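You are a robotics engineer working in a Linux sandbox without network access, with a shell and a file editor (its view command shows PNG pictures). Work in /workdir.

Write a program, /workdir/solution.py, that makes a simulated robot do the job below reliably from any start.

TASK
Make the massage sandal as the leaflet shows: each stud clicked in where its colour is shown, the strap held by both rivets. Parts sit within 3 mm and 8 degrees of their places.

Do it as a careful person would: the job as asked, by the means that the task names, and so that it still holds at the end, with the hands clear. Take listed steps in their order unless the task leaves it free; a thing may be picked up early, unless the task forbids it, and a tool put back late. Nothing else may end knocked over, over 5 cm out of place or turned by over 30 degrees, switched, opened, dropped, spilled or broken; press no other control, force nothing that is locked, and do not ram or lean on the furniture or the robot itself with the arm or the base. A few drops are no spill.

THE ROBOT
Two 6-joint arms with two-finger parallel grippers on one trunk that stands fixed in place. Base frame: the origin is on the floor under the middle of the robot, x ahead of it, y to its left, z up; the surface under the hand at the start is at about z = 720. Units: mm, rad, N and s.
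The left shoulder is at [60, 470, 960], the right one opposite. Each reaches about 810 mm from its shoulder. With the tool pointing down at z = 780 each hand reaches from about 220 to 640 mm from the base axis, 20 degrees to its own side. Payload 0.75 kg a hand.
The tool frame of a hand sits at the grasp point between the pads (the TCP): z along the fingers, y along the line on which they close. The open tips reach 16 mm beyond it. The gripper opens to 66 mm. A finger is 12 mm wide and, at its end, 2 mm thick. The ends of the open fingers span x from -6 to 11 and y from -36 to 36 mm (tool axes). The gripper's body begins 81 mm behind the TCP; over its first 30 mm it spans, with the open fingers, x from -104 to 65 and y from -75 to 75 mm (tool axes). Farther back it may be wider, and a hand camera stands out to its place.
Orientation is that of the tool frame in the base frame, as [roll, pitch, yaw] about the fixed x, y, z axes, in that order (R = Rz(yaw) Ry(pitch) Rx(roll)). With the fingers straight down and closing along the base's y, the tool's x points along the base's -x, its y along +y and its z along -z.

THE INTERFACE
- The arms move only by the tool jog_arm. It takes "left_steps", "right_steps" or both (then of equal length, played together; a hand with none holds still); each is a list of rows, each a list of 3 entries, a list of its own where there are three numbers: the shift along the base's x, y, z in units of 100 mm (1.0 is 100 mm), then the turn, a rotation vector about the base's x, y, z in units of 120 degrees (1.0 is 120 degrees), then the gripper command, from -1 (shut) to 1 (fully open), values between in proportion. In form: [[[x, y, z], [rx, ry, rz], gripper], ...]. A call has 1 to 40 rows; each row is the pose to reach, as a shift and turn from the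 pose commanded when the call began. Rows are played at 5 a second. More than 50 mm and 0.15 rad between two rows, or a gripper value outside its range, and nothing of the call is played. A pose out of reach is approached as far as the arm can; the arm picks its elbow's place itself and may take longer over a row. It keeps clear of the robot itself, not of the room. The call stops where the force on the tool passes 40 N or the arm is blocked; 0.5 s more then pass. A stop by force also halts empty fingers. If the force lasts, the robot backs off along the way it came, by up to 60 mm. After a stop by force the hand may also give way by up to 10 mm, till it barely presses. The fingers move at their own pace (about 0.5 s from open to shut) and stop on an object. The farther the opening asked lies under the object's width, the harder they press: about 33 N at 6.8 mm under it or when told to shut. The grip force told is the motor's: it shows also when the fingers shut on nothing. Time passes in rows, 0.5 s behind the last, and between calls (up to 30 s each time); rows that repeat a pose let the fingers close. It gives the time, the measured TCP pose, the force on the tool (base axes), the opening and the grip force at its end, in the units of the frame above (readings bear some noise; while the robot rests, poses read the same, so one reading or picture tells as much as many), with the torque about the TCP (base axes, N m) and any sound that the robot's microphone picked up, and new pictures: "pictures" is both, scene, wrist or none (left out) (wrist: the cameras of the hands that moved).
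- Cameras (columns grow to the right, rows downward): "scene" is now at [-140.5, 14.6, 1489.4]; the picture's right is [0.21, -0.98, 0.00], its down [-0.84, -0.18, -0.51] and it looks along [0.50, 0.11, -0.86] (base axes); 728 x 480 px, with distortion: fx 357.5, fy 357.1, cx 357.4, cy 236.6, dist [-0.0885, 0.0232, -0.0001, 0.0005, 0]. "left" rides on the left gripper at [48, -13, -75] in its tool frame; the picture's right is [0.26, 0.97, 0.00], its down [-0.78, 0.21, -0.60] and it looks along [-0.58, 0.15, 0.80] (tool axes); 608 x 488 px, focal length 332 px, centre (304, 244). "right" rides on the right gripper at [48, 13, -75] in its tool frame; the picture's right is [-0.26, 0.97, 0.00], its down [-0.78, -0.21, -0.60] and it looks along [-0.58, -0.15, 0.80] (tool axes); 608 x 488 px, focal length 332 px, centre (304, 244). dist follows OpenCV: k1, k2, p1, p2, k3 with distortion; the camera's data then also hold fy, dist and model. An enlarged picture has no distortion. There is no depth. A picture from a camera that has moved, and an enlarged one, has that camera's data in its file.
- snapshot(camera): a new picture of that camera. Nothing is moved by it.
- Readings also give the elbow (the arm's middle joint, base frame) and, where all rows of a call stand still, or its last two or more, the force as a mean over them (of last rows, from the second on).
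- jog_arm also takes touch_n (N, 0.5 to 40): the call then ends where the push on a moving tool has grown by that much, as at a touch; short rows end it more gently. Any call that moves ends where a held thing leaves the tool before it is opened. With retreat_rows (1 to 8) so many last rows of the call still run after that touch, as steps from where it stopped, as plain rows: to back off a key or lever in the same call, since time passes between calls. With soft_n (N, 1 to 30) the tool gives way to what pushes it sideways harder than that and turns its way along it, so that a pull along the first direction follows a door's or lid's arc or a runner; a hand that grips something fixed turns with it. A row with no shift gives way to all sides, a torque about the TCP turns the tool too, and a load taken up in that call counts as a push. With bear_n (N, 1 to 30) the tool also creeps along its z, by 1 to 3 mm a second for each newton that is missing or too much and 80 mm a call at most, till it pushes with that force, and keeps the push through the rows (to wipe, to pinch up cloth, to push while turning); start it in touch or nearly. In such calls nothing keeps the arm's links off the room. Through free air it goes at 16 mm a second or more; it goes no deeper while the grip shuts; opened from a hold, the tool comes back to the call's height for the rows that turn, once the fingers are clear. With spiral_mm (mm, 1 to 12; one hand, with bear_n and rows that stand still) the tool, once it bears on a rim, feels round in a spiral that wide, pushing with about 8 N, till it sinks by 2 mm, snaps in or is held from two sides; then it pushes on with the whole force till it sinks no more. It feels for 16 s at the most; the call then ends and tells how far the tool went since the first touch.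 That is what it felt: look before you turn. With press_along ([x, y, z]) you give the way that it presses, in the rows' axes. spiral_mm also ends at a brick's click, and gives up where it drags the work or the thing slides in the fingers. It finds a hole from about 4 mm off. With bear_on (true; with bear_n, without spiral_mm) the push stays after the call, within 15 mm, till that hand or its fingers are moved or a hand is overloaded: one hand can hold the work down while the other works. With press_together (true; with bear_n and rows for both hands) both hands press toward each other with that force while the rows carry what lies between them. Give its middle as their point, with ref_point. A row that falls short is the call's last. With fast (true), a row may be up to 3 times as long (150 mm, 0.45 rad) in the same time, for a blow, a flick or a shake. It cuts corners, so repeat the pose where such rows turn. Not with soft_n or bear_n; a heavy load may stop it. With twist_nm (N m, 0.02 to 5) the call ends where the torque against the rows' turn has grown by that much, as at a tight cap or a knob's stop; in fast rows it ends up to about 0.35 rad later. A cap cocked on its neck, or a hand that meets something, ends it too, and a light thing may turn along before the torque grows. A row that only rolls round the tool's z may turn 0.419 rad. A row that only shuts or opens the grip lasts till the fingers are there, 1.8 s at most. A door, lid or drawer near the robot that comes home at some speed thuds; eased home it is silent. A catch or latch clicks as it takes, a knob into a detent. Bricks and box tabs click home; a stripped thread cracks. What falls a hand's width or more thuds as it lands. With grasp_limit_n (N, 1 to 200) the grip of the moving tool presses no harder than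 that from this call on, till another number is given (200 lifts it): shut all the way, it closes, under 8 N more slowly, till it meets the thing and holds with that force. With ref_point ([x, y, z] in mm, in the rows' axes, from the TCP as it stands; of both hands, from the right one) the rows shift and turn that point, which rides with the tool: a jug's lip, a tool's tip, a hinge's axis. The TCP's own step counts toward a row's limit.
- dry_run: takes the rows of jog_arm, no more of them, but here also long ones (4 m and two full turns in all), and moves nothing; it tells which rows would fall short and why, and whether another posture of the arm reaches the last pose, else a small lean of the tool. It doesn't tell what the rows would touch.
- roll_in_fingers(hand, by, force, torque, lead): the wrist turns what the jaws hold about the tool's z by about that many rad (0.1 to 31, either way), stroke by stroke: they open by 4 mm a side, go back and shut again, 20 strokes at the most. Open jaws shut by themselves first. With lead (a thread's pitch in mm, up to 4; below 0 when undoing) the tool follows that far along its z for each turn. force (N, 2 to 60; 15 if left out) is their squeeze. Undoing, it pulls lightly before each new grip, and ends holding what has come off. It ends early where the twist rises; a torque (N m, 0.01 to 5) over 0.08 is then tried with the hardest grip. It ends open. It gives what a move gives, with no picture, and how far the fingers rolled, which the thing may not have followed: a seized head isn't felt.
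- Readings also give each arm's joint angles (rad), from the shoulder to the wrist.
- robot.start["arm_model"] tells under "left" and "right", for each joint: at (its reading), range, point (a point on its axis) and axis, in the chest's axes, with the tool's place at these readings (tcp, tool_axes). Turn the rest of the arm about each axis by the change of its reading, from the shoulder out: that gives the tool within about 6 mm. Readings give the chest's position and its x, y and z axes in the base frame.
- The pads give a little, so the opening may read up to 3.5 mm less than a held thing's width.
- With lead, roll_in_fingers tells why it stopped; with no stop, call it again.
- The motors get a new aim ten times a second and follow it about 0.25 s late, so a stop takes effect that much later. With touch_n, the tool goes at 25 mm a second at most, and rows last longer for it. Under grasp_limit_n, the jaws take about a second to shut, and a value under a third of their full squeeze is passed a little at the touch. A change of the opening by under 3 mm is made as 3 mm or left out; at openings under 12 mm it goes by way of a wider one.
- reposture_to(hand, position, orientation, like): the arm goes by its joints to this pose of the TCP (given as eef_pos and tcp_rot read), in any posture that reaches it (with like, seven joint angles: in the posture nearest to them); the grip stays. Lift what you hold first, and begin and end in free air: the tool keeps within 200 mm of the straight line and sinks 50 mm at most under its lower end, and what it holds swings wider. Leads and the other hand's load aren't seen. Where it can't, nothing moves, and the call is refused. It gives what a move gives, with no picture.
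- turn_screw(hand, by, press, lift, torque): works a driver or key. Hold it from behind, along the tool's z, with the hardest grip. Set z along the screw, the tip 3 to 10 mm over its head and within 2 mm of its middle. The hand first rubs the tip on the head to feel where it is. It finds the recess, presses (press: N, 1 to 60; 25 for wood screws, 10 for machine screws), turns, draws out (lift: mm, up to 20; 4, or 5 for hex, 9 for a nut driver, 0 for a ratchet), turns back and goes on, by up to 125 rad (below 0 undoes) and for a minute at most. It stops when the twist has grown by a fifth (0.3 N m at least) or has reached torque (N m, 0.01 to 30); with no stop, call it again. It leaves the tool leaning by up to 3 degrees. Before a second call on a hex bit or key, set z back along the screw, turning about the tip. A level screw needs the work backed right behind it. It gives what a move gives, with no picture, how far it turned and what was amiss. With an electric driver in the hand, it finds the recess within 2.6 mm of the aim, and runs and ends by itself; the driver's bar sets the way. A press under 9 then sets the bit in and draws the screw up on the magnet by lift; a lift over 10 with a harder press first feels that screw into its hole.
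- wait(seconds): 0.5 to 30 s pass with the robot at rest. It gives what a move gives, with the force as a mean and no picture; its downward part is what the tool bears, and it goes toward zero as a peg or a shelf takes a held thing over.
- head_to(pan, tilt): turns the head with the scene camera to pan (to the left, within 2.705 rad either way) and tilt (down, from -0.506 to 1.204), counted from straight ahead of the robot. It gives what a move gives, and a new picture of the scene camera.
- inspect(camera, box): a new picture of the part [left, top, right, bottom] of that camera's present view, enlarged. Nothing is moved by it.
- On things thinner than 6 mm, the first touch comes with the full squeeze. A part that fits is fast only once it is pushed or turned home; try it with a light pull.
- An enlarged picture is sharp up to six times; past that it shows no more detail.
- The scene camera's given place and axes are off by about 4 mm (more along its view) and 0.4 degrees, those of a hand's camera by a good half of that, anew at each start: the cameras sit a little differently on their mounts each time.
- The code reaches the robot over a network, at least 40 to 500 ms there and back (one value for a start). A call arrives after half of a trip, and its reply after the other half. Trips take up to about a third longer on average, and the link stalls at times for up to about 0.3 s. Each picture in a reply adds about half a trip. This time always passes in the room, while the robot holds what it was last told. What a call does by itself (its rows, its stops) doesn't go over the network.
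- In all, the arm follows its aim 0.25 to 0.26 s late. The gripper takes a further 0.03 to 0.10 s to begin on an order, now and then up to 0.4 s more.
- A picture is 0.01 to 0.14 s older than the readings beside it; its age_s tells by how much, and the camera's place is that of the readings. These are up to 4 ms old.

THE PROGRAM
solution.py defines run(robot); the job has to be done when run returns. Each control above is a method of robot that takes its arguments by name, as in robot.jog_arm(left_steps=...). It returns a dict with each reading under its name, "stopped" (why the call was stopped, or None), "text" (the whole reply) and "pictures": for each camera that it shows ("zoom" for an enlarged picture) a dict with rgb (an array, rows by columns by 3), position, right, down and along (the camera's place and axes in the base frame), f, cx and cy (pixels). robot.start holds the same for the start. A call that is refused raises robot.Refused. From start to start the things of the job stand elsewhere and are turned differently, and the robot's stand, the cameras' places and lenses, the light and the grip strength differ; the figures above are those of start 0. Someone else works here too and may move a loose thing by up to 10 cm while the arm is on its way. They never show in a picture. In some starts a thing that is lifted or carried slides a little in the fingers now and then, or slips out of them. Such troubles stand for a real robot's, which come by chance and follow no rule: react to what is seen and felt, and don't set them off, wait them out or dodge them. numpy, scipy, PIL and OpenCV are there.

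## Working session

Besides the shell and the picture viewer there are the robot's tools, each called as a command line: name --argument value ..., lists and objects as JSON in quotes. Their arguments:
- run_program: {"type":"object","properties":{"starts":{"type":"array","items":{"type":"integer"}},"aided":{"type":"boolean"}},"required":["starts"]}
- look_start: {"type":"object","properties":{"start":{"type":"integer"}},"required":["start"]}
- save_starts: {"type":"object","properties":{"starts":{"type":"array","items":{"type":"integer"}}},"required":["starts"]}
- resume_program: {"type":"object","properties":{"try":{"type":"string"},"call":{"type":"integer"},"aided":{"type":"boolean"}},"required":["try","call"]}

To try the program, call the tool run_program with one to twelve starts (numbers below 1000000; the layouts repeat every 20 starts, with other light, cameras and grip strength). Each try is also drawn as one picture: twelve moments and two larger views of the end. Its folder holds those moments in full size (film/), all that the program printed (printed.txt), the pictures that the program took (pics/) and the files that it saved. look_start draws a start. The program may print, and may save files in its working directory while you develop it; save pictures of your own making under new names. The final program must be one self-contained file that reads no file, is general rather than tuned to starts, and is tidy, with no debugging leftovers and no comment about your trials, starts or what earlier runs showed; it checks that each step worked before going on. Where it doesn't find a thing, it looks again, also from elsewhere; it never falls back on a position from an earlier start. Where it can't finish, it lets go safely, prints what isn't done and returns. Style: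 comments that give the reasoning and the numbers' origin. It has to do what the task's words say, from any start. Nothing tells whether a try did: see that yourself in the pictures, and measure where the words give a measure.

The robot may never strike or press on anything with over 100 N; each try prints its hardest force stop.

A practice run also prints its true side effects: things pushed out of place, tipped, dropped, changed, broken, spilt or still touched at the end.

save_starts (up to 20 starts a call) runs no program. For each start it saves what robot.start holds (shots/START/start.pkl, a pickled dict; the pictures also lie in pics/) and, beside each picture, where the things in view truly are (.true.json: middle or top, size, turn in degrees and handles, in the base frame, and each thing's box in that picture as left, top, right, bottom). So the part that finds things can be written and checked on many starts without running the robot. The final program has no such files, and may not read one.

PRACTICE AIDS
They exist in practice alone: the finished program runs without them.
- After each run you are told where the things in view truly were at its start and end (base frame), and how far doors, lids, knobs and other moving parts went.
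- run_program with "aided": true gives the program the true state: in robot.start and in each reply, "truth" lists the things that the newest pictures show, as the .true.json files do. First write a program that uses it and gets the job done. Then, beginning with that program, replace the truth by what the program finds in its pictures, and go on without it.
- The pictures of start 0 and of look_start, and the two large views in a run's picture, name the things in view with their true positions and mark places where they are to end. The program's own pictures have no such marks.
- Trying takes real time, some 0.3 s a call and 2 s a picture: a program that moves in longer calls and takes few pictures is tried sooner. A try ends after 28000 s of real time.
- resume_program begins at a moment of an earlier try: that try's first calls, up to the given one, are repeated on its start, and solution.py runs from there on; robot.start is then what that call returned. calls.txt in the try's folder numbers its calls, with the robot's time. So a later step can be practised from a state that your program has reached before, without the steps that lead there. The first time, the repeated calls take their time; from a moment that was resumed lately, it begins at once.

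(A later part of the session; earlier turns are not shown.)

```bash
cd /workdir; wc -l src/*.py; cat mk.sh; ls exp; ls runs | tail -20
```

```text
    87 src/a_geom.py
   115 src/a_kit.py
   507 src/b_vision.py
   397 src/c_arm.py
   406 src/d_world.py
   436 src/e_plan.py
   551 src/f_skills.py
   210 src/g_main.py
    66 src/z_dev.py
  2775 total
#!/bin/bash
# usage: mk.sh extra.py ...   (dev build)
cd /workdir; cat $(ls src/[a-m]_*.py) src/z_dev.py "$@" > solution.py; python3 -m py_compile solution.py
_r.py
base0.py
cmd0.py
dry1.py
dry2.py
e1.py
e10.py
e11.py
e12.py
e13.py
e14.py
e15.py
e2.py
e3.py
e4.py
e5.py
e6.py
e7.py
e8.py
e9.py
early.py
eh.py
full.py
jam.py
kin0.py
res.py
s3.py
tiny.py
031_start22
032_start20
032_start21
032_start24
032_start26
033_start20
033_start21
033_start22
033_start23
033_start24
033_start26
034_start23
035_start25
035_start27
035_start28
035_start29
035_start30
035_start31
035_start32
035_start33
```

```bash
cd /workdir; cat src/d_world.py
```

```text
# ---------------------------------------------------------------- what is where
class Chart:
    """A grid over the table, seen from above; rows run along x."""

    corner, cell, shape = np.array([120.0, -900.0]), 2.0, (380, 900)
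    points = np.stack(np.meshgrid(corner[0] + cell * np.arange(shape[0]),
                                  corner[1] + cell * np.arange(shape[1]), indexing='ij'), -1)

    @classmethod
    def index(cls, points):
        cells = np.clip(np.rint((points[..., :2] - cls.corner) / cls.cell), 0, np.array(cls.shape) - 1).astype(int)
        return cells[..., 0], cells[..., 1]

    @classmethod
    def fill(cls, image, polygon, value):
        corners = (polygon[:, 1::-1] - cls.corner[::-1]) / cls.cell
        return cv2.fillPoly(image, [np.int32(corners * 16)], float(value), shift=4)

    @classmethod
    def of(cls, view, image, z):
        """An image of the view's size, laid out on the grid as if all in it were at height z."""
        pixels = view.project(np.dstack([cls.points, np.full(cls.shape, z)]))
        return view.sample(pixels, image) * view.inside(pixels)

    @classmethod
    def best_fit(cls, image, polygons, yaws, allowed):
        """Where a pattern of (polygon, weight) agrees best with the image: score, place and yaw."""
        best = (-np.inf,)
        reach = int(max(norm(polygon[:, :2]).max() for polygon, _ in polygons) / cls.cell) + 1
        padded = np.pad(image, reach).astype(np.float32)
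        for yaw in yaws:
            pattern = np.zeros((2 * reach + 1,) * 2, np.float32)
            for polygon, weight in polygons:
                cv2.fillPoly(pattern, [np.int32(((polygon @ rz(yaw).T)[:, 1::-1] / cls.cell + reach) * 16)],
                             float(weight), shift=4)
            score = np.where(allowed, cv2.matchTemplate(padded, pattern, cv2.TM_CCORR), -np.inf)
            cell = np.unravel_index(score.argmax(), cls.shape)
            best = max(best, (score[cell] / pattern.clip(0).sum(), cls.points[cell], yaw), key=lambda b: b[0])
        return best


def plan_of(points):
    """The convex outline of points as seen from above."""
    return points[cv2.convexHull(points[:, :2].astype(np.float32), returnPoints=False)[:, 0]]


def rectangle(xs, ys):
    return plan_of(box(xs, ys, (0,)))


def within(polygon, point):
    """How far a point lies inside a polygon, seen from above (outside: below 0)."""
    return cv2.pointPolygonTest(polygon[:, :2].astype(np.float32), (float(point[0]), float(point[1])), True)


class Part:
    """A stud or rivet. The scene camera tells on which ray it is, a hand camera how it rests."""

    def __init__(self, kind, middle, ray, level):
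        self.kind, self.middle, self.ray, self.level = kind, middle, ray, level
        self.centre = self.axis = None
        self.failures = 0

    @property
    def shape(self):
        return SHAPES[self.kind]

    def rest(self, axis, level, sunk=0.0):
        """Moves the head's middle along the ray to the height that this way of resting gives."""
        inward = axis * self.shape.height * 0.45
        z = level + self.shape.rest_height(axis) - sunk - inward[2]
        self.middle = self.middle + self.ray * (z - self.middle[2]) / self.ray[2]
        self.centre, self.axis, self.level = self.middle + inward, axis, level
        return self

    def solids(self):
        if self.axis is None:       # it may stand or lie, with its stem any way
            return [self.middle + CIRCLE * (self.shape.radius + 6) + UP * 12]
        return self.shape.at(self.centre, self.axis)


# Three enlarged pictures show the board and the table round it: their middles and the y that each is for.
TILES = [(np.array([30, y, BOARD]), low, high) for y, low, high in ((-300, -640, -150), (0, -150, 150), (300, 150, 640))]


class World:
    """The kit as the scene camera sees it."""

    def __init__(self, link):
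        self.link = link
        self.board = self.sole = self.strap = None      # poses: place and axes
        self.parts = []                                 # the loose ones
        self.filled, self.clicked = set(), set()        # numbers of holes
        self.strap_seated = False
        self.stranded = False                           # no way was found from any part to its hole
        self.pan = self.wide = None                     # of the head, and its whole view

    # -------------------------------------------------------- the model
    def on_board(self, points):
        return self.board[0] + points @ self.board[1].T

    def on_sole(self, points):
        return self.sole[0] + points @ self.sole[1].T

    @staticmethod
    def seat(k):
        """Where the head's underside rests at hole k, in the sole frame."""
        return HOLES[k] + UP * (FOOT if k in RIVETS else 0)

    def seated_part(self, k):
        return Part(KINDS[k], self.on_sole(self.seat(k) + UP * 5), -UP, SOLE).rest(
            -UP, self.on_sole(self.seat(k))[2], SHAPES[KINDS[k]].stem)

    def studs_in(self):
        return set(STUDS) <= self.clicked

    def open_holes(self, kind=None):
        return [k for k in (*STUDS, *RIVETS) if k not in self.filled and kind in (None, KINDS[k])]

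    def marks(self):
        """What a picture of the sole shows: rows for match_spots and pieces for trace."""
        rows, pieces = [], []
        for k, kind in enumerate(KINDS):
            if k in self.filled:
                shape = SHAPES[kind]
                rows.append((*self.seat(k) + UP * shape.height * 0.46, shape.radius * 1.03,
                             COLOURS.index(kind.replace('brass', 'yellow'))))
                lift = 0 if k in self.clicked else 1
                pieces.append(Piece(shape.at(self.seat(k) + UP * lift, -UP)[0], kind))
            elif k in STUDS or not self.strap_seated:
                rows.append((*HOLES[k], HOLE_RADII[k], 0))
                pieces.append(self.rim(k))
            elif k in RIVETS:
                pieces.append(self.rim(k))
        return np.array(rows), pieces + [Piece(piece.points, None) for piece in STRAP[:16]] * self.strap_seated

    def rim(self, k):
        """The rim of hole k, or of the hole in the lug over it."""
        if k in RIVETS and self.strap_seated:
            return Piece(self.seat(k) + CIRCLE * LUG_HOLE, 'dark', solid=False)
        return Piece(HOLES[k] + CIRCLE * HOLE_RADII[k], 'dark', solid=False)

    def level_under(self, point, on_wood):
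        if on_wood:
            return SOLE if within(self.on_sole(SOLE_EDGE), point) > -12 else RACK
        return BOARD if np.all(np.abs((point - self.board[0]) @ self.board[1])[:2] < BOARD_HALF + 2) else TABLE

    def heights(self, without=()):
        """A chart of the tops of all things but those named or given."""
        chart = np.full(Chart.shape, TABLE, np.float32)
        for xs, ys, height in CLUTTER:
            Chart.fill(chart, self.on_board(rectangle(xs, ys)), TABLE + height)
        chart[Chart.points[..., 0] < PLINTH_FRONT] = PLINTH_TOP
        for part in self.parts:     # where a part lies, there is no clutter
            Chart.fill(chart, part.middle + CIRCLE * 30, TABLE)
        Chart.fill(chart, self.on_board(rectangle(*np.outer(BOARD_HALF, (-1, 1)))), BOARD)
        solids = [self.on_board(rack) for rack in RACKS]
        solids += [points for part in self.parts if part not in without for points in part.solids()]
        if 'sole' not in without:
            Chart.fill(chart, self.on_sole(SOLE_EDGE), SOLE)
            solids += [self.seated_part(k).solids()[0] for k in self.filled if k not in without]
        if self.strap is not None and 'strap' not in without and not (self.strap_seated and 'sole' in without):
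            solids += [piece.at(*self.strap) for piece in STRAP]
        for points in sorted(solids, key=lambda points: points[:, 2].max()):
            top = Chart.fill(np.zeros_like(chart), plan_of(points), points[:, 2].max())
            np.maximum(chart, top, out=chart)
        return chart

    # -------------------------------------------------------- looking
    def aim_head(self, pan):
        """At this tilt the board, 0.95 m off, is in the middle of the picture."""
        if pan != self.pan:
            self.pan, self.wide = pan, View(self.link.call('head_to', pan=pan, tilt=0.8)['pictures']['scene'])

    def zoom(self, point, width):
        return View(self.link.call('inspect', camera='scene', box=self.wide.zoom_box(point, width))['pictures']['zoom'])

    def survey(self):
        """Finds everything anew. The arms must be out of the way."""
        view = self.zoom(np.array([450.0, 0, BOARD]) if self.board is None else self.board[0] + UP * BOARD, 1300)
        self.find_board(view)
        tiles = [self.zoom(self.on_board(middle), 600) for middle, _, _ in TILES]
        self.fit_board(tiles[::2])
        self.find_sole(view)
        self.strap_seated = bool(self.filled & set(RIVETS)) or self.studs_in() and self.strap_sits()
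        if self.strap_seated:
            self.strap = self.sole
        else:
            self.find_strap(view)
        self.find_parts(tiles)

    def find_board(self, view):
        """By its two wooden racks and its wooden margin, with grey round them."""
        half = np.outer(BOARD_HALF, (-1, 1))
        pattern = [(rectangle(*half) - (15, 0, 0), 0.7), (rectangle(*half * 0.97) - (15, 0, 0), 0)]
        for rack in RACKS:
            middle = rack.mean(0)
            pattern += [(middle + (plan_of(rack) - middle) * 1.45, -0.8), (plan_of(rack) - (7, 0, 0), 0),
                        (plan_of(rack), 1)]
        score, place, yaw = Chart.best_fit(Chart.of(view, view.mask('wood'), RACK), pattern,
                                           np.radians(np.arange(-8, 8.1, 1)), Chart.points[..., 0] < 600)
        if score < 0.3:
            raise Failed('the board is not in sight')
        self.board = np.r_[place, 0], rz(yaw)

    def fit_board(self, views):
        """More exactly by the free holes of the racks."""
        seen = [view.on_level(spot[:2], RACK) for view in views for spot in find_holes(view, 15) if spot[2] < 6]
        seen = np.reshape(seen, (-1, 1, 3))
        spots, holes = np.nonzero(norm(seen - self.on_board(RACK_HOLES)) < 9)

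        def residuals(x):
            position, axes = shifted(self.board, self.board[0], x)
            return (position + RACK_HOLES[holes] @ axes.T - seen[spots, 0])[:, :2].ravel() / 0.5

        self.board = shifted(self.board, self.board[0], solve(residuals, np.zeros(6), np.array([3, 3, 1e-3, 1e-6, 1e-6, 0.01]))[0])
        log('board', len(spots), self.board[0], np.degrees(azimuth_of(self.board[1][:, 0])))  #DEV

    def find_sole(self, view):
        """By its outline, and then exactly by its holes and studs."""
        wood = view.mask('wood').astype(np.uint8)
        for rack in RACKS:
            Hull(view, self.on_board(rack)).paint(wood, value=0)
        pattern = [(SOLE_EDGE * (1.15, 1.4, 0), -0.7), (SOLE_EDGE * (1.04, 1.12, 0), 0), (SOLE_EDGE, 1)]
        chart, near = Chart.of(view, wood, SOLE - 10), norm(Chart.points - self.board[0][:2]) < 260
        score, place, yaw = Chart.best_fit(chart, pattern, np.radians(np.arange(0, 180, 6)), near)
        if score < 0.25:
            raise Failed('the sole is not in sight')
        # The outline does not tell heel from toe for sure; the holes do.
        self.fit_sole(np.zeros(3), np.r_[place, SOLE], (yaw, yaw + np.pi), 12, 5)

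    def fit_sole(self, local, point, yaws, leeway, least):
        """By at least so many marks, given how it may be turned and, within leeway, where one of its points is."""
        poses = [(point - rz(yaw) @ local, rz(yaw)) for yaw in yaws]
        middle = np.mean([position for position, _ in poses], 0)
        view = self.zoom(middle, 400)
        spots = find_spots(view, 2 * int(6 * view.scale(middle)) + 1)
        spots = spots[norm(view.on_level(spots[:, :2], SOLE) - middle) < 160]
        pose, seen = max((match_spots(view, spots, self.marks()[0], pose, point, (leeway, leeway, 1, 0.02, 0.03, 0.1))
                          for pose in poses), key=lambda match: len(match[1]))
        log('sole', len(seen), len(spots), pose[0], np.degrees(turn_vector(pose[1])), truth(self.link, 'sole', middle))  #DEV
        if len(seen) < least:
            dump('nosole', view, dots=spots)  #DEV
            raise Failed('the holes of the sole are not in sight')
        self.sole = view.on_level(view.project(pose[0]), SOLE), rz(azimuth_of(pose[1][:, 0]))

    def strap_sits(self):
        """Whether the strap's outline is just where it is with all pegs in their holes."""
        view = self.zoom(self.on_sole(STRAP_MIDDLE), 220)
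        pose, shown, good = trace([view], STRAP, self.sole, self.on_sole(STRAP_MIDDLE), (3, 3, 1, 0.04, 0.04, 0.04),
                                  reaches=(3, 2, 1))
        # Its distance is told too poorly to count. A peg beside its hole shows at least 4 mm off.
        off = norm(view.project(pose[0] + HOLES[PEGS] @ pose[1].T) - view.project(self.on_sole(HOLES[PEGS])))
        off = off.max() / view.scale(pose[0])
        dump('sits %.2f %.1f' % (good.sum() / shown.sum(), off), view)  #DEV
        return bool(good.sum() > 0.3 * shown.sum() and off < 3)

    def find_strap(self, wide):
        """Tries the darkest places of its size in turn, beginning where it last was."""
        allowed = Chart.fill(np.zeros(Chart.shape, np.float32), self.on_board(rectangle((-165, 200), (-620, 620))), 1)
        for xs, ys, _ in CLUTTER:
            Chart.fill(allowed, self.on_board(rectangle(xs, ys)), 0)
        board = self.on_board(box(range(-120, 121, 20), range(-300, 301, 20), (BOARD,)))
        grey = np.median(wide.sample(wide.project(board)[None]).max(2))
        dark = cv2.GaussianBlur(Chart.of(wide, darkness(wide, grey), BOARD + 25) * allowed, (0, 0), 20 / Chart.cell)
        if self.strap is not None:
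            dark[norm(Chart.points - self.strap[0][:2]) < 80] *= 2
        for _ in range(3):
            middle = np.r_[Chart.points[np.unravel_index(dark.argmax(), Chart.shape)], BOARD + 25]
            dark[norm(Chart.points - middle[:2]) < 70] = 0
            view = self.zoom(middle, 320)
            # In its true pose half of its outline or more lies on edges, in a wrong one up to 0.4.
            share, pose = search_strap(view, darkness(view, grey), middle, self.strap, False)
            if share < 9:
                other = search_strap(view, darkness(view, grey), middle, None, True)
                share, pose = (other[0] - 0.05, other[1]) if other[0] - 0.05 > share else (share, pose)
            dump('strap %.2f' % share, view, [p.at(*pose) for p in STRAP[-4:]])  #DEV
            if share > 0.3:
                self.strap = self.dropped(view, *pose)
                log('strap', self.strap[0] + self.strap[1] @ [22.2, 0, 26], np.degrees(turn_vector(self.strap[1])), truth(self.link, 'strap', middle))  #DEV
                return
        self.strap = None

    def dropped(self, view, position, axes):
        """The strap's size tells its distance less well than the height of what it rests on does."""
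        ground, middle = self.heights(['strap', *self.parts]), position + axes @ STRAP_MIDDLE
        points = np.concatenate([piece.at(position, axes) for piece in STRAP])
        for z in np.arange(SOLE + 80, TABLE, -0.5):
            shift = view.on_level(view.project(middle), z) - middle
            if np.any(points[:, 2] + shift[2] < ground[Chart.index(points + shift)] - 1.5):
                break
        return position + shift, axes

    def find_parts(self, tiles):
        """Finds the loose studs and rivets, and those that stand in the sole."""
        found = []
        for view, (middle, low, high) in zip(tiles, TILES):
            scale = view.scale(self.on_board(middle))
            for colour in ('red', 'yellow', 'blue'):
                for blob in find_blobs(view, colour, scale):
                    local = (view.on_level(blob.middle, BOARD + 10) - self.board[0]) @ self.board[1]
                    if low <= local[1] < high and -190 < local[0] < 300:
                        found.append((blob, blob.kind(colour), local))
            dump('tile', view, dots=[(*b.middle, 14) for b, _, _ in found if b.view is view])  #DEV
        filled, loose = set(self.clicked), []
        for blob, kind, local in found:
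            view, shape = blob.view, SHAPES[kind]
            holes = {k for k in self.filled if TINTS[KINDS[k]] == TINTS[kind] and norm(
                view.on_level(blob.middle, SOLE + self.seat(k)[2] + 6)[:2] - self.on_sole(HOLES[k])[:2]) < 8}
            if holes:
                filled |= holes
                continue
            low = view.on_level(blob.middle, BOARD + 9)
            rack_top = view.on_level(blob.middle, RACK + 6)
            if within(self.on_sole(SOLE_EDGE), low) > -3:
                level = SOLE
            elif (norm(self.on_board(RACK_HOLES)[:, :2] - rack_top[:2]).min() < 9
                  or max(within(plan_of(self.on_board(rack)), low) for rack in RACKS) > 0):
                level = RACK
            else:
                level = self.level_under(low, False)
            middle = view.on_level(blob.middle, level + 9)
            # Clutter has these colours too, but seldom a stud's outline, and it lies off the board.
            likeness = max(blob.overlap(shape, blob.align(shape, axis, view.depth(middle), 40), axis)
                           for axis in resting_axes()[:26:2])
            doubt = 1 - likeness + np.maximum(np.abs(local[:2]) - BOARD_HALF, 0).max() / 600
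            # What is known of a part holds as long as it has not moved.
            same = [part for part in self.parts if TINTS[part.kind] == TINTS[kind]
                    and norm(view.project(part.middle) - blob.middle) < 2 * blob.scale]
            loose.append((doubt, same[0] if same else Part(kind, middle, view.ray(blob.middle), level)))
        loose = [part for doubt, part in sorted(loose, key=lambda p: p[0]) if doubt < 0.62]
        self.filled, self.parts = filled, []
        for kinds in (('red',), ('blue',), ('yellow', 'brass')):
            self.parts += [part for part in loose if part.kind in kinds][:sum(len(self.open_holes(k)) for k in kinds)]
        log('parts', [(p.kind[:2], *p.middle.astype(int).tolist()) for p in self.parts], 'filled', self.filled)  #DEV


def darkness(view, grey):
    """From 0 to 1: how much darker than the board's grey each place is. The strap is half as bright."""
    return np.clip((0.85 - cv2.GaussianBlur(view.rgb.max(2), (0, 0), 0.8) / grey) / 0.3, 0, 1)


def search_strap(view, dark, middle, known, toppled):
    """The strap within 45 mm of this place: the share of its outline that lies on edges, and its pose."""
    scale = 0.7 if toppled else 1.2     # px a mm in the search
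    shrink, reach, size = scale / view.scale(middle), int(45 * scale), int(85 * scale)
    corner = np.rint(view.project(middle) * shrink).astype(int) - size
    dark = cv2.resize(dark, None, fx=shrink, fy=shrink, interpolation=cv2.INTER_AREA)
    dark = cv2.warpAffine(dark, np.c_[np.eye(2), reach - corner], (2 * (reach + size) + 1,) * 2)
    to_seams = cv2.distanceTransform(1 - ridges(view, view.scale(middle)), cv2.DIST_L2, 3) / view.scale(middle)

    def fit(axes):
        """How well, at its best place, the silhouette at these axes stands out dark; and that pose."""
        position, shape = middle - axes @ STRAP_MIDDLE, np.zeros((2 * size + 1,) * 2, np.float32)
        for piece in STRAP:
            pixels = view.project(piece.at(position, axes)) * shrink - corner
            cv2.fillConvexPoly(shape, cv2.convexHull(np.int32(pixels * 16)), 1, shift=4)
        score = cv2.matchTemplate(dark, shape - cv2.GaussianBlur(shape, (0, 0), 5 * scale) * 0.85, cv2.TM_CCORR)
        shift = (np.array(np.unravel_index(score.argmax(), score.shape))[::-1] - reach) / shrink
        return (score.max() - 0.06 * shape.sum(),
                position + view.on_level(view.project(middle) + shift, middle[2]) - middle, axes)

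    def best(fits, count):
        """Front and back look much alike, so the best fits of several sorts are kept."""
        kept = []
        for found in sorted(fits, key=lambda found: -found[0]):
            if len(kept) < count and all(norm(turn_vector(found[2].T @ other[2])) > 0.5 for other in kept):
                kept.append(found)
        return kept

    def refine(pose):
        """By its edges and then its seams. The outline alone is much the same upright and toppled."""
        pivot = pose[0] + pose[1] @ STRAP_MIDDLE
        spread = np.array((4, 4, 4, 0.1, 0.1, 0.1) if toppled else (4, 4, 1, 0.04, 0.04, 0.08))
        for reaches in ((5, 3), (3, 2, 1)):
            pose = trace([view], STRAP, pose, pivot, spread, reaches=reaches)[0]
        stitches = STITCHES.reshape(-1, 3)[facing(view, pose)]

        def residuals(x):
            position, axes = shifted(pose, pivot, x)
            return map_coordinates(to_seams, view.project(position + stitches @ axes.T).T[::-1], order=1, cval=9) / 0.4

        x, misses = solve(residuals, np.zeros(6), spread * min(1, 0.01 + (len(stitches) / 50) ** 2))
        pose, shown, good = trace([view], STRAP, shifted(pose, pivot, x), pivot, spread / 20, reaches=(1,))
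        return good.sum() / max(shown.sum(), 1) + ((misses < 1.5).sum() - 0.6 * len(misses)) / 40, *pose

    def around(axes, step):
        return [turn(d) @ axes for d in np.r_[np.eye(3), -np.eye(3)] * step]

    # It rests on its pegs, or else on either edge, either side or its top.
    stances = [ry(1.5), ry(-1.25), turn((1.5, 0, 0)), turn((-1.5, 0, 0)), ry(2.95)] if toppled else [np.eye(3)]
    fits = [fit(rz(yaw) @ axes) for yaw in np.radians(np.arange(0, 360, 10)) for axes in stances]
    for step in (0.25, 0.15, 0.1) if toppled else ():       # it may be propped on something
        fits = [best([found, *map(fit, around(found[2], step))], 1)[0] for found in best(fits, 16)]
    poses = [found[1:] for found in best(fits, 8 if toppled else 3)]
    if known is not None and norm(known[0] + known[1] @ STRAP_MIDDLE - middle) < 55:
        poses.append(known)
    fits = [refine(pose) for pose in poses]
    for count in (4, 2) if toppled else ():                 # shadows mislead the first search, but not the edges
        fits += [refine((position + (axes - other) @ STRAP_MIDDLE, other))
                 for _, position, axes in best(fits, count) for other in around(axes, 0.25)]
    log('   strap fits', [(round(float(f[0]), 2), *np.degrees(turn_vector(f[2])).astype(int).tolist()) for f in best(fits, 4)])  #DEV
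    share, *pose = best(fits, 1)[0]
    return share, pose
```

```bash
cd /workdir; cat src/f_skills.py
```

```text
# ---------------------------------------------------------------- skills
def nearest_blob(view, part, hidden, reach):
    """The patch of a part's colour nearest to where the part should be, if one is within reach (mm)."""
    blobs = find_blobs(view, part.kind, view.scale(part.middle), hidden)
    return cheapest([(reach, None)] + [(norm(b.middle - view.project(part.middle)) / b.scale, b) for b in blobs])[1]


class Hands:
    """What the arms can do with the kit. A skill that does not work raises Failed."""

    def __init__(self, robot):
        self.link = Link(robot)
        self.arms = [Arm(self.link, name) for name in ('left', 'right')]
        self.world = World(self.link)
        self.failures = 0       # since the last step that worked
        self.silent = set()     # holes whose part was pressed on without a click
        self.doubted = set()    # holes whose part seemed not to stand in them
        self.picked = None      # the part that was picked last, as it lay

    def planner(self, *without, doubt=0):
        for arm in self.arms:
            arm.forget_correction()
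        return Planner(self.world, self.arms, without, self.failures + doubt)

    # -------------------------------------------------------- getting about
    def park(self, arm):
        """Beside its own shoulder a hand hides nothing from the scene camera or the other hand.

        With a load it waits low over the bench instead, so that nothing can slip to the floor."""
        if not arm.parked:
            place = (400.0, 620 * arm.side, 870) if arm.kind else (230.0, 640 * arm.side, 1000)
            goal = arm.inverse(np.array(place), lean(0.8 * arm.side, 0))
            arm.follow([goal] if self.world.sole is None else self.planner().route(arm, goal))
            arm.parked = True

    def travel(self, arm, position, axes, planner):
        for other in self.arms:
            if other is not arm:
                self.park(other)
        arm.forget_correction()
        arm.follow(planner.route(arm, arm.joints_for(position, axes)))
        log('    arrived', arm.name, arm.pose()[0] - position, np.degrees(turn_vector(arm.pose()[1] @ axes.T)))  #DEV
        if norm(arm.pose()[0] - position) > 10:
            arm.line(position, axes)

    def retreat(self, arm):
        """After a failure: lets go of what is not to be carried, and rises."""
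        if not arm.parked:
            if not arm.kind and arm.opening == 0:
                arm.let_go(4)
            if arm.pose()[0][2] < SOLE + 130:
                arm.rise(45)

    def set_down_here(self, arm):
        """The last resort for a load: at the waiting place the bench is bare."""
        self.park(arm)
        position, axes = arm.pose()
        arm.line(position + UP * (TABLE + 15 - (position + arm.bulk(arm.width) @ axes.T)[:, 2].min()))
        arm.bear(3, 4)
        arm.let_go(8)
        arm.rise(45)

    # -------------------------------------------------------- looking with a hand
    def blob_of(self, arm, part):
        """A part's whole patch in an enlarged picture of the hand's camera."""
        point, width = part.middle, 110
        for _ in range(2):
            view = arm.look_at(point, width)
            blob = nearest_blob(view, part, arm.fingers(), width)
            if not blob:
                dump('noblob', view)  #DEV
                width = 170
                continue
            if view.inside(blob.rim, 3).all():
                return blob
            point = view.origin + view.ray(blob.middle) * view.depth(point)
        raise Failed('a %s part is not where it was' % part.kind)

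    def examine(self, part):
        """Looks at a part from above to learn what it is and how it rests."""
        world, planner = self.world, self.planner(doubt=part.failures)
        cost, arm, position, axes = planner.viewpoint(part.middle, 100, [a for a in self.arms if not a.kind])
        if cost == np.inf:
            raise Failed('a %s part is out of reach' % part.kind)
        arm.opening = 40
        self.travel(arm, position, axes, planner)
        blob = self.blob_of(arm, part)
        # Seen from straight above, brass may be as bright as plastic; then size and shape decide.
        fits = [(*blob.identify(kind, resting_axes(), blob.view.depth(part.middle), 20), kind)
                for kind in SHAPES if TINTS[kind] == TINTS[part.kind]]
        flaw, centre, axis, part.kind = min(fits, key=lambda fit: fit[0] + 0.4 * (fit[3] != blob.kind(part.kind))
                                            + abs(fit[1][2] - part.middle[2]) / 50)
        log('    kinds', [(f[3], round(float(f[0]), 2)) for f in fits], blob.kind(part.kind))  #DEV
        dump('examine %s %.2f' % (part.kind, flaw), blob.view, part.shape.at(centre, axis))  #DEV
        if flaw > 2.5:
            raise Failed('what looked like a %s part is none' % part.kind)
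        if abs(axis[2]) > 0.95 or abs(axis[2]) < 0.2:
            axis = unit(axis * ((0, 0, 1) if abs(axis[2]) > 0.5 else (1, 1, 0)))
        level = world.level_under(part.middle, blob.on_wood())
        sunk = level > BOARD and axis[2] == -1
        part.rest(axis, level, part.shape.stem * sunk)
        log('examine', part.kind, flaw, part.centre, axis, level, 'seen-off', centre - part.centre, truth(self.link, part.kind, part.centre))  #DEV
        for k in world.open_holes(part.kind) if sunk else ():
            if norm((world.on_sole(HOLES[k]) - part.centre)[:2]) < 8 and (k in STUDS or world.strap_seated):
                world.parts.remove(part)
                world.filled.add(k)

    def sight_part(self, arm, part, first, touching=False):
        """Corrects the arm's pose by a part, and the part's heading by what is seen.

        Fingertips that touch what it lies on tell its distance better than its size does."""
        shape, blob = part.shape, self.blob_of(arm, part) if first else None
        view = blob.view if first else arm.look_at(part.middle, 55)

        def fit(centre, axis):
            return trace([view], shape.pieces, (centre, axes_along(axis)), centre,
                         np.r_[np.full(3, 4 if first else 1.5), 0.04, 0.04, 1e-3], arm.fingers(), (2.5, 1.5, 0.8, 0.4, 0.3))

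        fits = [] if first else [fit(part.centre, part.axis)]
        if not first and fits[0][2].sum() < 0.75 * fits[0][1].sum():    # play in the joints can shift the hand by 6 mm
            blob = nearest_blob(view, part, arm.fingers(), 14)
        if blob:
            centre = blob.align(shape, part.axis, view.depth(part.middle), 12 if first else 3)
            fits.append(fit(*blob.fit(shape, centre, part.axis, 4 if first else 2, 0.06)))
        (centre, axes), shown, good = max(fits, key=lambda f: f[2].sum())
        dump('part', view, arm.fingers())  #DEV
        log('    part', centre - part.centre, axes[:, 2], shown, good)  #DEV
        if shown.sum() < 30 and not first:      # the fingers hide it
            return
        if good.sum() < max(0.25 * shown.sum(), 15):
            raise Failed('the %s part does not look as it should' % part.kind)
        seen, true = centre - axes[:, 2] * 4, part.centre - part.axis * 4
        if touching: log('    TOUCH', part.kind, unit(seen - view.origin)[2], seen[2] - (lowest_tip(*arm.pose()) + true[2] - part.level), arm.read('force'))  #DEV
        if touching and unit(seen - view.origin)[2] < -0.6:
            seen = view.on_level(view.project(seen), lowest_tip(*arm.pose()) + true[2] - part.level)
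        arm.correct(seen, true)
        if abs(part.axis[2]) < 0.95:
            part.axis = rz(azimuth_of(axes[:, 2]) - azimuth_of(part.axis)) @ part.axis

    def sight_held(self, arm, view=None):
        """Finds how a part sits in the fingers. They centre it, but it may slide and swing."""
        shape, (centre, axes) = SHAPES[arm.kind], arm.held()
        view = view or arm.look_at(centre + axes[:, 2] * 2, 50)
        tool = arm.pose()[1]
        near = arm.fingers([-arm.side])
        fits = []
        for swing in (0, 0.25, -0.25, 0.5, -0.5):
            angle = hold_angle(tool, axes[:, 2]) + swing
            middle = arm.place_of((arm.load[0] - arm.load[1][:, 2] * 5) * (1, 0, 1))
            start = tool @ ry(angle)
            fits.append(trace([view], shape.pieces, (middle + start[:, 2] * 5, start), middle,
                              (1.5, 0.3, 1.5, 0.025, 0.12, 1e-3), near, (2.5, 1.5, 0.8, 0.4, 0.3)))
            pose, shown, good = max(fits, key=lambda f: f[2].sum() + 4 * (f is fits[0]))
            if good.sum() > 0.88 * shown.sum():
                break
        # Its size tells its distance only to a millimetre or two, so that stays unless it has moved.
        old, new = centre + axes[:, 2] * shape.stem, pose[0] + pose[1][:, 2] * shape.stem
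        kept = view.origin + (new - view.origin) * view.depth(old) / view.depth(new)
        log('    depth free-kept', view.depth(new) - view.depth(old), 'moved', norm(kept - old), angle_between(axes[:, 2], pose[1][:, 2]))  #DEV
        if norm(kept - old) < 1.5 and angle_between(axes[:, 2], pose[1][:, 2]) < 0.12:
            pose = pose[0] + kept - new, pose[1]
        arm.set_held(pose)
        dump('held', view, near)  #DEV
        log('    held', arm.load[0], np.degrees(hold_angle(tool, pose[1][:, 2])), arm.load[1][1, 2], shown, good, len(fits))  #DEV
        if good.sum() < 0.25 * shown.sum():
            raise Failed('the %s part in the hand does not look as it should' % arm.kind)

    def sight_sole(self, arm, local, first, close=None):
        """Corrects the arm's pose by the holes and studs round a point of the sole."""
        world, point, view = self.world, self.world.on_sole(local), arm.look()
        marks, pieces = world.marks()
        hidden = arm.fingers() + [piece.at(*arm.held()) for piece in pieces_of(arm.kind)]

        def fit(pose):
            return trace([view] + [close] * bool(close), pieces, pose, pose[0] + pose[1] @ local,
                         np.repeat((1.5, 0.015), 3), hidden, (2, 1.2, 0.6, 0.4))

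        fits = [] if first else [fit(world.sole)]
        if first or fits[0][2].sum() < 0.55 * fits[0][1].sum():
            spots = find_spots(view, 2 * int(7 * view.scale(point)) + 1, hidden)
            pose, seen = match_spots(view, spots, marks, world.sole, point, np.repeat((8, 0.05) if first else (4, 0.03), 3))
            log('    spots', len(spots), [int(m) for m in seen])  #DEV
            fits += [fit(pose)] if len(seen) > 2 else []
        if not fits:
            dump('nosole', view, dots=spots)  #DEV
            raise Failed('the sole is not where it was')
        pose, shown, good = max(fits, key=lambda f: f[2].sum())
        dump('sole', view, hidden[:2])  #DEV
        log('    sole', pose[0] + pose[1] @ local - point, np.degrees(turn_vector(pose[1] @ world.sole[1].T)), shown.sum(), good.sum())  #DEV
        if shown.sum() < 70 and good.sum() < 30 and not first:      # the hand hides it
            return
        if good.sum() < max(0.4 * shown.sum(), 25):
            raise Failed('the sole does not look as it should')
        arm.correct(pose[0] + pose[1] @ local, point, world.sole[1] @ pose[1].T)

    def come_over_sole(self, arm, local, position, axes, planner):
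        """Goes to hover over a pose of the tool, by way of a place that has a good view of the sole."""
        lookout, above = planner.lookout(arm, position, axes), planner.ground.hover(arm, position, axes, arm.width)
        self.travel(arm, lookout, axes, planner)
        self.sight_sole(arm, local, True)
        if norm(lookout - above) > 10:
            arm.line(np.r_[above[:2], max(above[2], lookout[2])], axes)

    # -------------------------------------------------------- studs and rivets
    def grip(self, part, grasp, planner):
        """Comes down over a part, looking as it goes, and shuts the fingers on it."""
        arm, axes, point, planned = grasp.arm, grasp.axes, grasp.point, part.axis
        # A small head that lies flat slips from under tips that are 2 mm too high, so they feel for the board.
        touching = lowest_tip(part.centre - axes @ point, axes) < part.level + 1

        def aligned():
            return rz(azimuth_of(part.axis) - azimuth_of(planned)) @ axes

        def miss():
            return norm((part.centre - arm.place_of(point)) @ aligned() * (1, 0.5, 0.8))

        arm.opening = grasp.opening
        self.travel(arm, planner.ground.hover(arm, part.centre - axes @ point, axes, arm.opening), axes, planner)
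        self.sight_part(arm, part, True)
        arm.bring(point, part.centre + UP * 14, aligned(), 3, pace=15)
        self.sight_part(arm, part, False)
        for attempt in range(3):
            arm.line(part.centre + UP * 7 - aligned() @ point, aligned(), pace=15)
            for height in (3.5, 0):
                arm.ease(point, part.centre + UP * height)
            if touching:
                arm.bear(2, 1.2)
            self.sight_part(arm, part, False, touching)
            if miss() > 2.5 and not touching:
                arm.ease(point, part.centre)
                self.sight_part(arm, part, False)
            if miss() > 0.9 and not touching:
                arm.ease(point, part.centre)
            log('    grip miss', (part.centre - arm.place_of(point)) @ aligned())  #DEV
            if miss() < 1.4 + 0.8 * attempt:
                break
        else:
            raise Failed('the fingers do not get round a %s part' % part.kind)
        arm.set_held((part.centre, axes_along(part.axis)))
        arm.load[0][1] -= (arm.load[0] - arm.load[1][:, 2] * 4 - point + axes.T @ planned * 4)[1]      # the jaws centre it
        arm.set_opening(0)
        arm.width = arm.read('grip_width')
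        state(arm, 'shut')  #DEV
        # The pads give, so the opening reads up to 3.5 mm less than the part is wide.
        if not -4 < arm.width - grasp.width < 1.5:
            raise Failed('the fingers missed a %s part' % part.kind)

    def pick(self, part, grasp):
        arm = grasp.arm
        try:
            self.grip(part, grasp, self.planner(part))
        finally:
            self.world.parts.remove(part)       # whatever came of it, it may have moved
        arm.kind, arm.tries, self.picked = part.kind, 0, part
        level = arm.pose()[0][2]
        for _ in range(3):
            arm.rise(45)
            if arm.pose()[0][2] > level + 20:
                break
            arm.give_way()      # pushed sideways, a stem jams in the rack
            state(arm, 'JAMMED')  #DEV
        if held_to_set_in(arm):
            self.sight_held(arm)

    def lay(self, arm, position, axes):
        """Lays the part in the hand down on the board."""
        self.travel(arm, position + UP * 45, axes, self.planner())
        arm.bring(np.zeros(3), position + UP * 8, axes, 3, pace=15)
        arm.bear(3, 2.4)
        state(arm, 'laid %.1f' % (arm.pose()[0] - position)[2])  #DEV
        arm.let_go(4)
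        arm.rise(45)

    def set_in(self, arm, k, azimuth, slant):
        """Puts the part in the hand into hole k, leaning toward the azimuth, and presses it home."""
        world, shape, planner = self.world, SHAPES[arm.kind], self.planner()
        mouth, clicks = world.on_sole(world.seat(k)), self.link.clicks

        def tip():
            return arm.load[0] + arm.load[1][:, 2] * shape.stem

        def upright():
            axes = lean(azimuth, hold_angle(np.eye(3), arm.load[1][:, 2]))
            return turn_onto(axes @ arm.load[1][:, 2], lean(azimuth, slant)[:, 2]) @ axes

        def off():
            return norm((arm.place_of(tip()) - mouth)[:2])

        def depth():
            return mouth[2] - arm.place_of(tip())[2]

        def sight(height):
            close = arm.look_at(mouth + UP * (height / 2 + 5), 50 + height)
            self.sight_held(arm, close)
            self.sight_sole(arm, world.seat(k), False, close)
            # What counts in the end is where this one hole shows.
            hidden = arm.fingers() + [piece.at(*arm.held()) for piece in shape.pieces]
            pose, _, good = trace([arm.carried(close)], [world.rim(k)], world.sole, mouth,
                                  (0.7, 0.7, 0.3, 1e-4, 1e-4, 1e-4), hidden, (0.8, 0.4))
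            if good.sum() > 9:
                arm.correct(pose[0] + pose[1] @ world.seat(k), mouth)
            dump('close', close)  #DEV
            log('    tip', arm.place_of(tip()) - mouth, arm.held()[1][:, 2], 'hole', good, pose[0] - world.sole[0])  #DEV
            return arm.carried(close)

        self.come_over_sole(arm, world.seat(k), mouth - upright() @ tip(), upright(), planner)
        for attempt in range(5):
            arm.bring(tip(), mouth + UP * 13, upright(), 3, pace=15)
            sight(13)
            arm.line(mouth + UP * 7.5 - upright() @ tip(), upright(), pace=8)
            arm.ease(tip(), mouth + UP * 4)
            sight(4)
            for height in (2, 1.5, 1):
                arm.ease(tip(), mouth + UP * height)
                if off() < 0.4:
                    break
            arm.ease(tip(), mouth - UP * 2)
            state(arm, 'stroke %.1f %s' % (depth(), np.round(arm.place_of(tip()) - mouth, 1)[:2]))  #DEV
            arm.bear(3, 1.6)
            state(arm, 'bear %.1f' % depth())  #DEV
            if depth() < 2.5:
                # A tip that rests beside the hole is level with it, which tells how far off along the view it is.
                view, seen = sight(0), arm.place_of(tip())
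                slide = view.on_level(view.project(seen), mouth[2]) - seen
                if depth() < 1.2 and norm(slide) < 5:
                    arm.set_held((arm.held()[0] + slide, arm.held()[1]))
                log('    SLIDE', arm.kind, slide @ unit(seen - view.origin), 'off', off(), depth())  #DEV
                # The tip's chamfer finds the hole from 1.2 mm off. Dragged from farther, a part may swing.
                if off() > 1.2 + 0.7 * attempt:
                    continue
            if depth() < shape.stem - 3:
                arm.feel()
                state(arm, 'felt %.1f %s' % (depth(), np.round(arm.place_of(tip()) - mouth, 1)[:2]))  #DEV
            if depth() > shape.stem - 3 or self.link.clicks > clicks:
                break
            dump('missed', arm.look_at(mouth, 50))  #DEV
        else:
            raise Failed('the %s part does not go into its hole' % arm.kind)
        kind, arm.kind = arm.kind, None         # from here on it stays in the sole
        world.filled.add(k)
        self.doubted.discard(k)
        self.silent.discard(k)
        if self.link.clicks == clicks:
            arm.press(26)       # the head slides in the fingers at about 22 N, which reads as 26
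        arm.let_go(3)
        arm.rise(45)
        if self.link.clicks > clicks:
            world.clicked.add(k)
        log('SET', kind, k, k in world.clicked, 'attempt', attempt, truth(self.link, kind, mouth))  #DEV

    def stands(self, arm, view, k):
        """Whether a head shows upright over hole k. Pressed on, a part that has toppled could shoot off."""
        world, shape = self.world, SHAPES[KINDS[k]]
        centre = world.on_sole(world.seat(k) + UP * 2)
        pose, shown, good = trace([view], shape.pieces[:1], (centre, DOWN), centre, (0.7, 0.7, 2, 0.03, 0.03, 1e-3),
                                  arm.fingers(), (2.5, 1.5, 0.8, 0.4))
        dump('stands', view)  #DEV
        log('    STANDS', KINDS[k], shown, good, pose[0] - centre)  #DEV
        return good.sum() >= 0.55 * shown.sum() and norm((pose[0] - centre)[:2]) < 3

    def press_home(self, k):
        """Presses on the dome of a part that stands in hole k, with the fingers shut."""
        world, planner = self.world, self.planner(k)
        local = world.seat(k) + UP * (SHAPES[KINDS[k]].height + 1)
        top = world.on_sole(local)
        cost, arm, point, axes = planner.pressing(top)
        if cost == np.inf:
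            raise Failed('a %s part cannot be pressed home' % KINDS[k])
        arm.opening = arm.width = 0
        self.come_over_sole(arm, local, top - axes @ point, axes, planner)
        for height in (14, 3):
            arm.bring(point, top + UP * height, axes, height / 4, pace=15)
            close = arm.look_at(top, 60)
            self.sight_sole(arm, local, False, close)
            if height > 10 and k not in self.doubted and not self.stands(arm, arm.carried(close), k):
                self.doubted.add(k)
                world.filled.discard(k)
                raise Failed('a %s part does not stand in its hole' % KINDS[k])
        arm.bring(point, top + UP * 2, axes, 0.8, pace=8)
        clicks = self.link.clicks
        arm.bear(3, 1.2)
        state(arm, 'dome %.1f' % (arm.place_of(point) - top)[2])  #DEV
        # Push fits take up to 25 N; a call stops by itself at 40 N.
        if self.link.clicks == clicks:
            arm.press(36)
        arm.rise(45)
        if self.link.clicks > clicks:
            world.clicked.add(k)
            self.silent.discard(k)
        elif k in self.silent:      # pressed twice with all the force there is, so it may well be home
            world.clicked.add(k)
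        else:       # whether it stands in its hole at all is left to the next look
            self.silent.add(k)
            world.filled.discard(k)
        log('PRESSED', k, k in world.clicked, k in self.silent, truth(self.link, KINDS[k], top))  #DEV
        if k not in world.clicked:
            raise Failed('a %s part did not click' % KINDS[k])

    def tow(self, k, grasp, pulls):
        """Draws the sole along by the stud in hole k, and looks after each pull how it has followed."""
        world, arm = self.world, grasp.arm
        self.grip(world.seated_part(k), grasp, self.planner(k))
        heights, level, clicks, blind = world.heights(['sole']), arm.pose()[0][2], self.link.clicks, 0
        for _ in range(8):
            pulls = [pull for pull in pulls if abs(pull) > 4]
            if not pulls:
                break
            pull = pulls[0] * min(1, 70 / abs(pulls[0]))
            arm.line(np.r_[arm.pose()[0][:2] + (pull.real, pull.imag), level - 1], pace=8)
            state(arm, 'pulled %s' % np.round(pulls))  #DEV
            pin, yaw = np.r_[arm.held()[0][:2], SOLE], azimuth_of(world.sole[1][:, 0])
            for step in [complex(*(pin - world.on_sole(HOLES[k]))[:2]) / 4] * 4:
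                yaw = trail(yaw, complex(*HOLES[k, :2]), step, np.mean(GYRATION))
            try:
                world.fit_sole(HOLES[k], pin, (yaw, yaw - 0.2, yaw + 0.2), 4, 2)
            except Failed:      # the arm hides the sole; its law has to do, but not twice
                world.sole, blind = (pin - rz(yaw) @ HOLES[k], rz(yaw)), blind + 1
            log('    towed', np.degrees([yaw, azimuth_of(world.sole[1][:, 0])]), blind)  #DEV
            guess = [pull for pull in [pulls[0] - pull] + pulls[1:] if abs(pull) > 4]
            gain, pulls = plan_tow(world, self.arms, k, grasp, heights, guess or [0])
            if gain < 0.5 or blind > 1:
                break
        if arm.pose()[0][2] > level + 2:        # it has lifted this end of the sole
            arm.bear(2, 1.2)
        arm.let_go(4)
        if self.link.clicks < clicks:
            world.clicked.discard(k)
        arm.rise(45)

    # -------------------------------------------------------- the strap
    def sight_strap(self, arm, pose, first):
        """The strap's pose as the hand's camera sees it."""
        view = arm.look_at(pose[0] + pose[1] @ STRAP_MIDDLE, 190 if first else 140)
        spread = np.array((9, 9, 9, 0.08, 0.08, 0.1) if first else (3, 3, 3, 0.06, 0.04, 0.04))
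        # The search settles in the wrong place now and then, so it begins from several poses.
        pivot = pose[0] + pose[1] @ (np.mean(BAND), 0, 25)
        poses = [shifted(pose, pivot, spread * x) for x in np.r_[np.zeros((1, 6)), np.eye(6)[2:4], -np.eye(6)[2:4]] * 0.6]
        if first:       # the scene camera may have taken front for back
            poses += [shifted(p, pivot, np.array([0, 0, 0, 0, 0, np.pi])) for p in poses]
        seen, score = max((match_stitches(view, p, spread, arm.fingers()) for p in poses), key=lambda m: m[1])
        dump('strap %.0f' % score, view, arm.fingers())  #DEV
        log('    strap', score, seen[0] + seen[1] @ STRAP_MIDDLE - pose[0] - pose[1] @ STRAP_MIDDLE, np.degrees(turn_vector(pose[1].T @ seen[1])))  #DEV
        if score < 5:
            raise Failed('the strap is not where it was')
        return seen

    def sight_outline(self, arm, pose, first):
        """The same, more roughly, from a side where no stitches show."""
        view, seen = arm.look(), pose
        for reaches in ((9, 7, 5), (4, 3, 2), (2, 1))[not first:]:
            seen, shown, good = trace([view], STRAP, seen, seen[0] + seen[1] @ STRAP_MIDDLE, (5, 5, 5, 0.05, 0.05, 0.05),
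                                      arm.fingers(), reaches)
        dump('outline', view, arm.fingers())  #DEV
        log('    outline', shown.sum(), good.sum(), seen[0] + seen[1] @ STRAP_MIDDLE - pose[0] - pose[1] @ STRAP_MIDDLE, np.degrees(turn_vector(pose[1].T @ seen[1])))  #DEV
        return seen if good.sum() > 0.25 * shown.sum() else pose

    def pick_strap(self, arm, hold):
        world, planner = self.world, self.planner('strap')
        sight = self.sight_strap if hold.width > 30 else self.sight_outline
        arm.opening = min(hold.width + 26, FULL_OPENING)
        position, axes = tool_for(world.strap, hold.load)
        self.travel(arm, position - axes[:, 2] * 55, axes, planner)
        for distance in (22, 0, None):
            seen = sight(arm, world.strap, distance == 22)
            middle = world.strap[0] + world.strap[1] @ STRAP_MIDDLE
            arm.correct(seen[0] + seen[1] @ STRAP_MIDDLE, middle)
            flipped = seen[1][:, 0] @ world.strap[1][:, 0] < 0
            world.strap = middle - seen[1] @ STRAP_MIDDLE, seen[1]
            if flipped:
                raise Failed('the strap stands the other way round')
            position, axes = tool_for(world.strap, hold.load)
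            if distance is not None:
                arm.bring(np.zeros(3), position - axes[:, 2] * distance, axes, 4 if distance else 2, pace=15)
        arm.set_held(world.strap)
        arm.set_opening(0)
        arm.width = arm.read('grip_width')
        state(arm, 'shut')  #DEV
        if abs(arm.width - hold.width) > 6:
            raise Failed('the fingers missed the strap')
        arm.kind, arm.tries = 'strap', 0
        arm.rise(25)
        arm.set_held(sight(arm, arm.held(), False))
        log('    load', arm.load[0] - hold.load[0], np.degrees(turn_vector(hold.load[1].T @ arm.load[1])))  #DEV
        if hold.width > 30 and arm.load[0][2] > hold.load[0][2] + 7:
            self.release_strap(arm)
            raise Failed('the strap slid in the fingers')

    def put_strap(self, arm, pose):
        """Stands the strap on the table."""
        position, axes = tool_for(pose, arm.load)
        self.travel(arm, position + UP * 40, axes, self.planner('strap'))
        arm.bring(np.zeros(3), position + UP * 10, axes, 3, pace=15)
        self.release_strap(arm)

    def release_strap(self, arm):
        arm.bear(3, 2.4)
        state(arm, 'stood')  #DEV
        self.world.strap = arm.held()
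        arm.let_go(8)
        arm.line(arm.place_of(-UP * 20), pace=15)       # else a finger could catch under the arch
        arm.rise(40)

    def seat_strap(self, arm):
        """Sets the strap's four pegs into their holes."""
        world, planner = self.world, self.planner('strap')
        middle = HOLES[PEGS].mean(0)

        def tips():
            position, axes = arm.held()
            return position + (HOLES[PEGS] - UP * PEG) @ axes.T - world.on_sole(HOLES[PEGS])

        def goal(height):
            """The middle between the pegs in the tool frame, its place at this height, and the tool's axes."""
            return (arm.load[0] + arm.load[1] @ (middle - UP * PEG), world.on_sole(middle) + UP * height,
                    tool_for(world.sole, arm.load)[1])

        def sight():
            arm.set_held(self.sight_strap(arm, arm.held(), False))
            self.sight_sole(arm, middle, False)
            log('    tips', tips())  #DEV

        self.come_over_sole(arm, middle, *tool_for(world.sole, arm.load), planner)
        for _ in range(4):
            arm.bring(*goal(15), 3, pace=10)
            sight()
            arm.bring(*goal(9), 4, pace=10)
            arm.ease(*goal(5))
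            sight()
            for height in (3, 2.3, 1.6):
                arm.ease(*goal(height))
                if norm(tips()[:, :2]).max() < 0.7:
                    break
            arm.ease(*goal(-2))
            state(arm, 'stroke %s' % np.round(tips()[:, 2], 1))  #DEV
            arm.bear(4, 1.6)
            state(arm, 'bear %s' % np.round(tips()[:, 2], 1))  #DEV
            if tips()[:, 2].mean() > -3:
                arm.feel()
                state(arm, 'felt %s' % np.round(tips()[:, 2], 1))  #DEV
            sight()
            if tips()[:, 2].max() < -2.5:
                break
        else:
            raise Failed('the pegs of the strap do not go into their holes')
        arm.kind = None
        arm.press(18)
        arm.let_go(8)
        world.strap = world.sole
        arm.rise(50)
```

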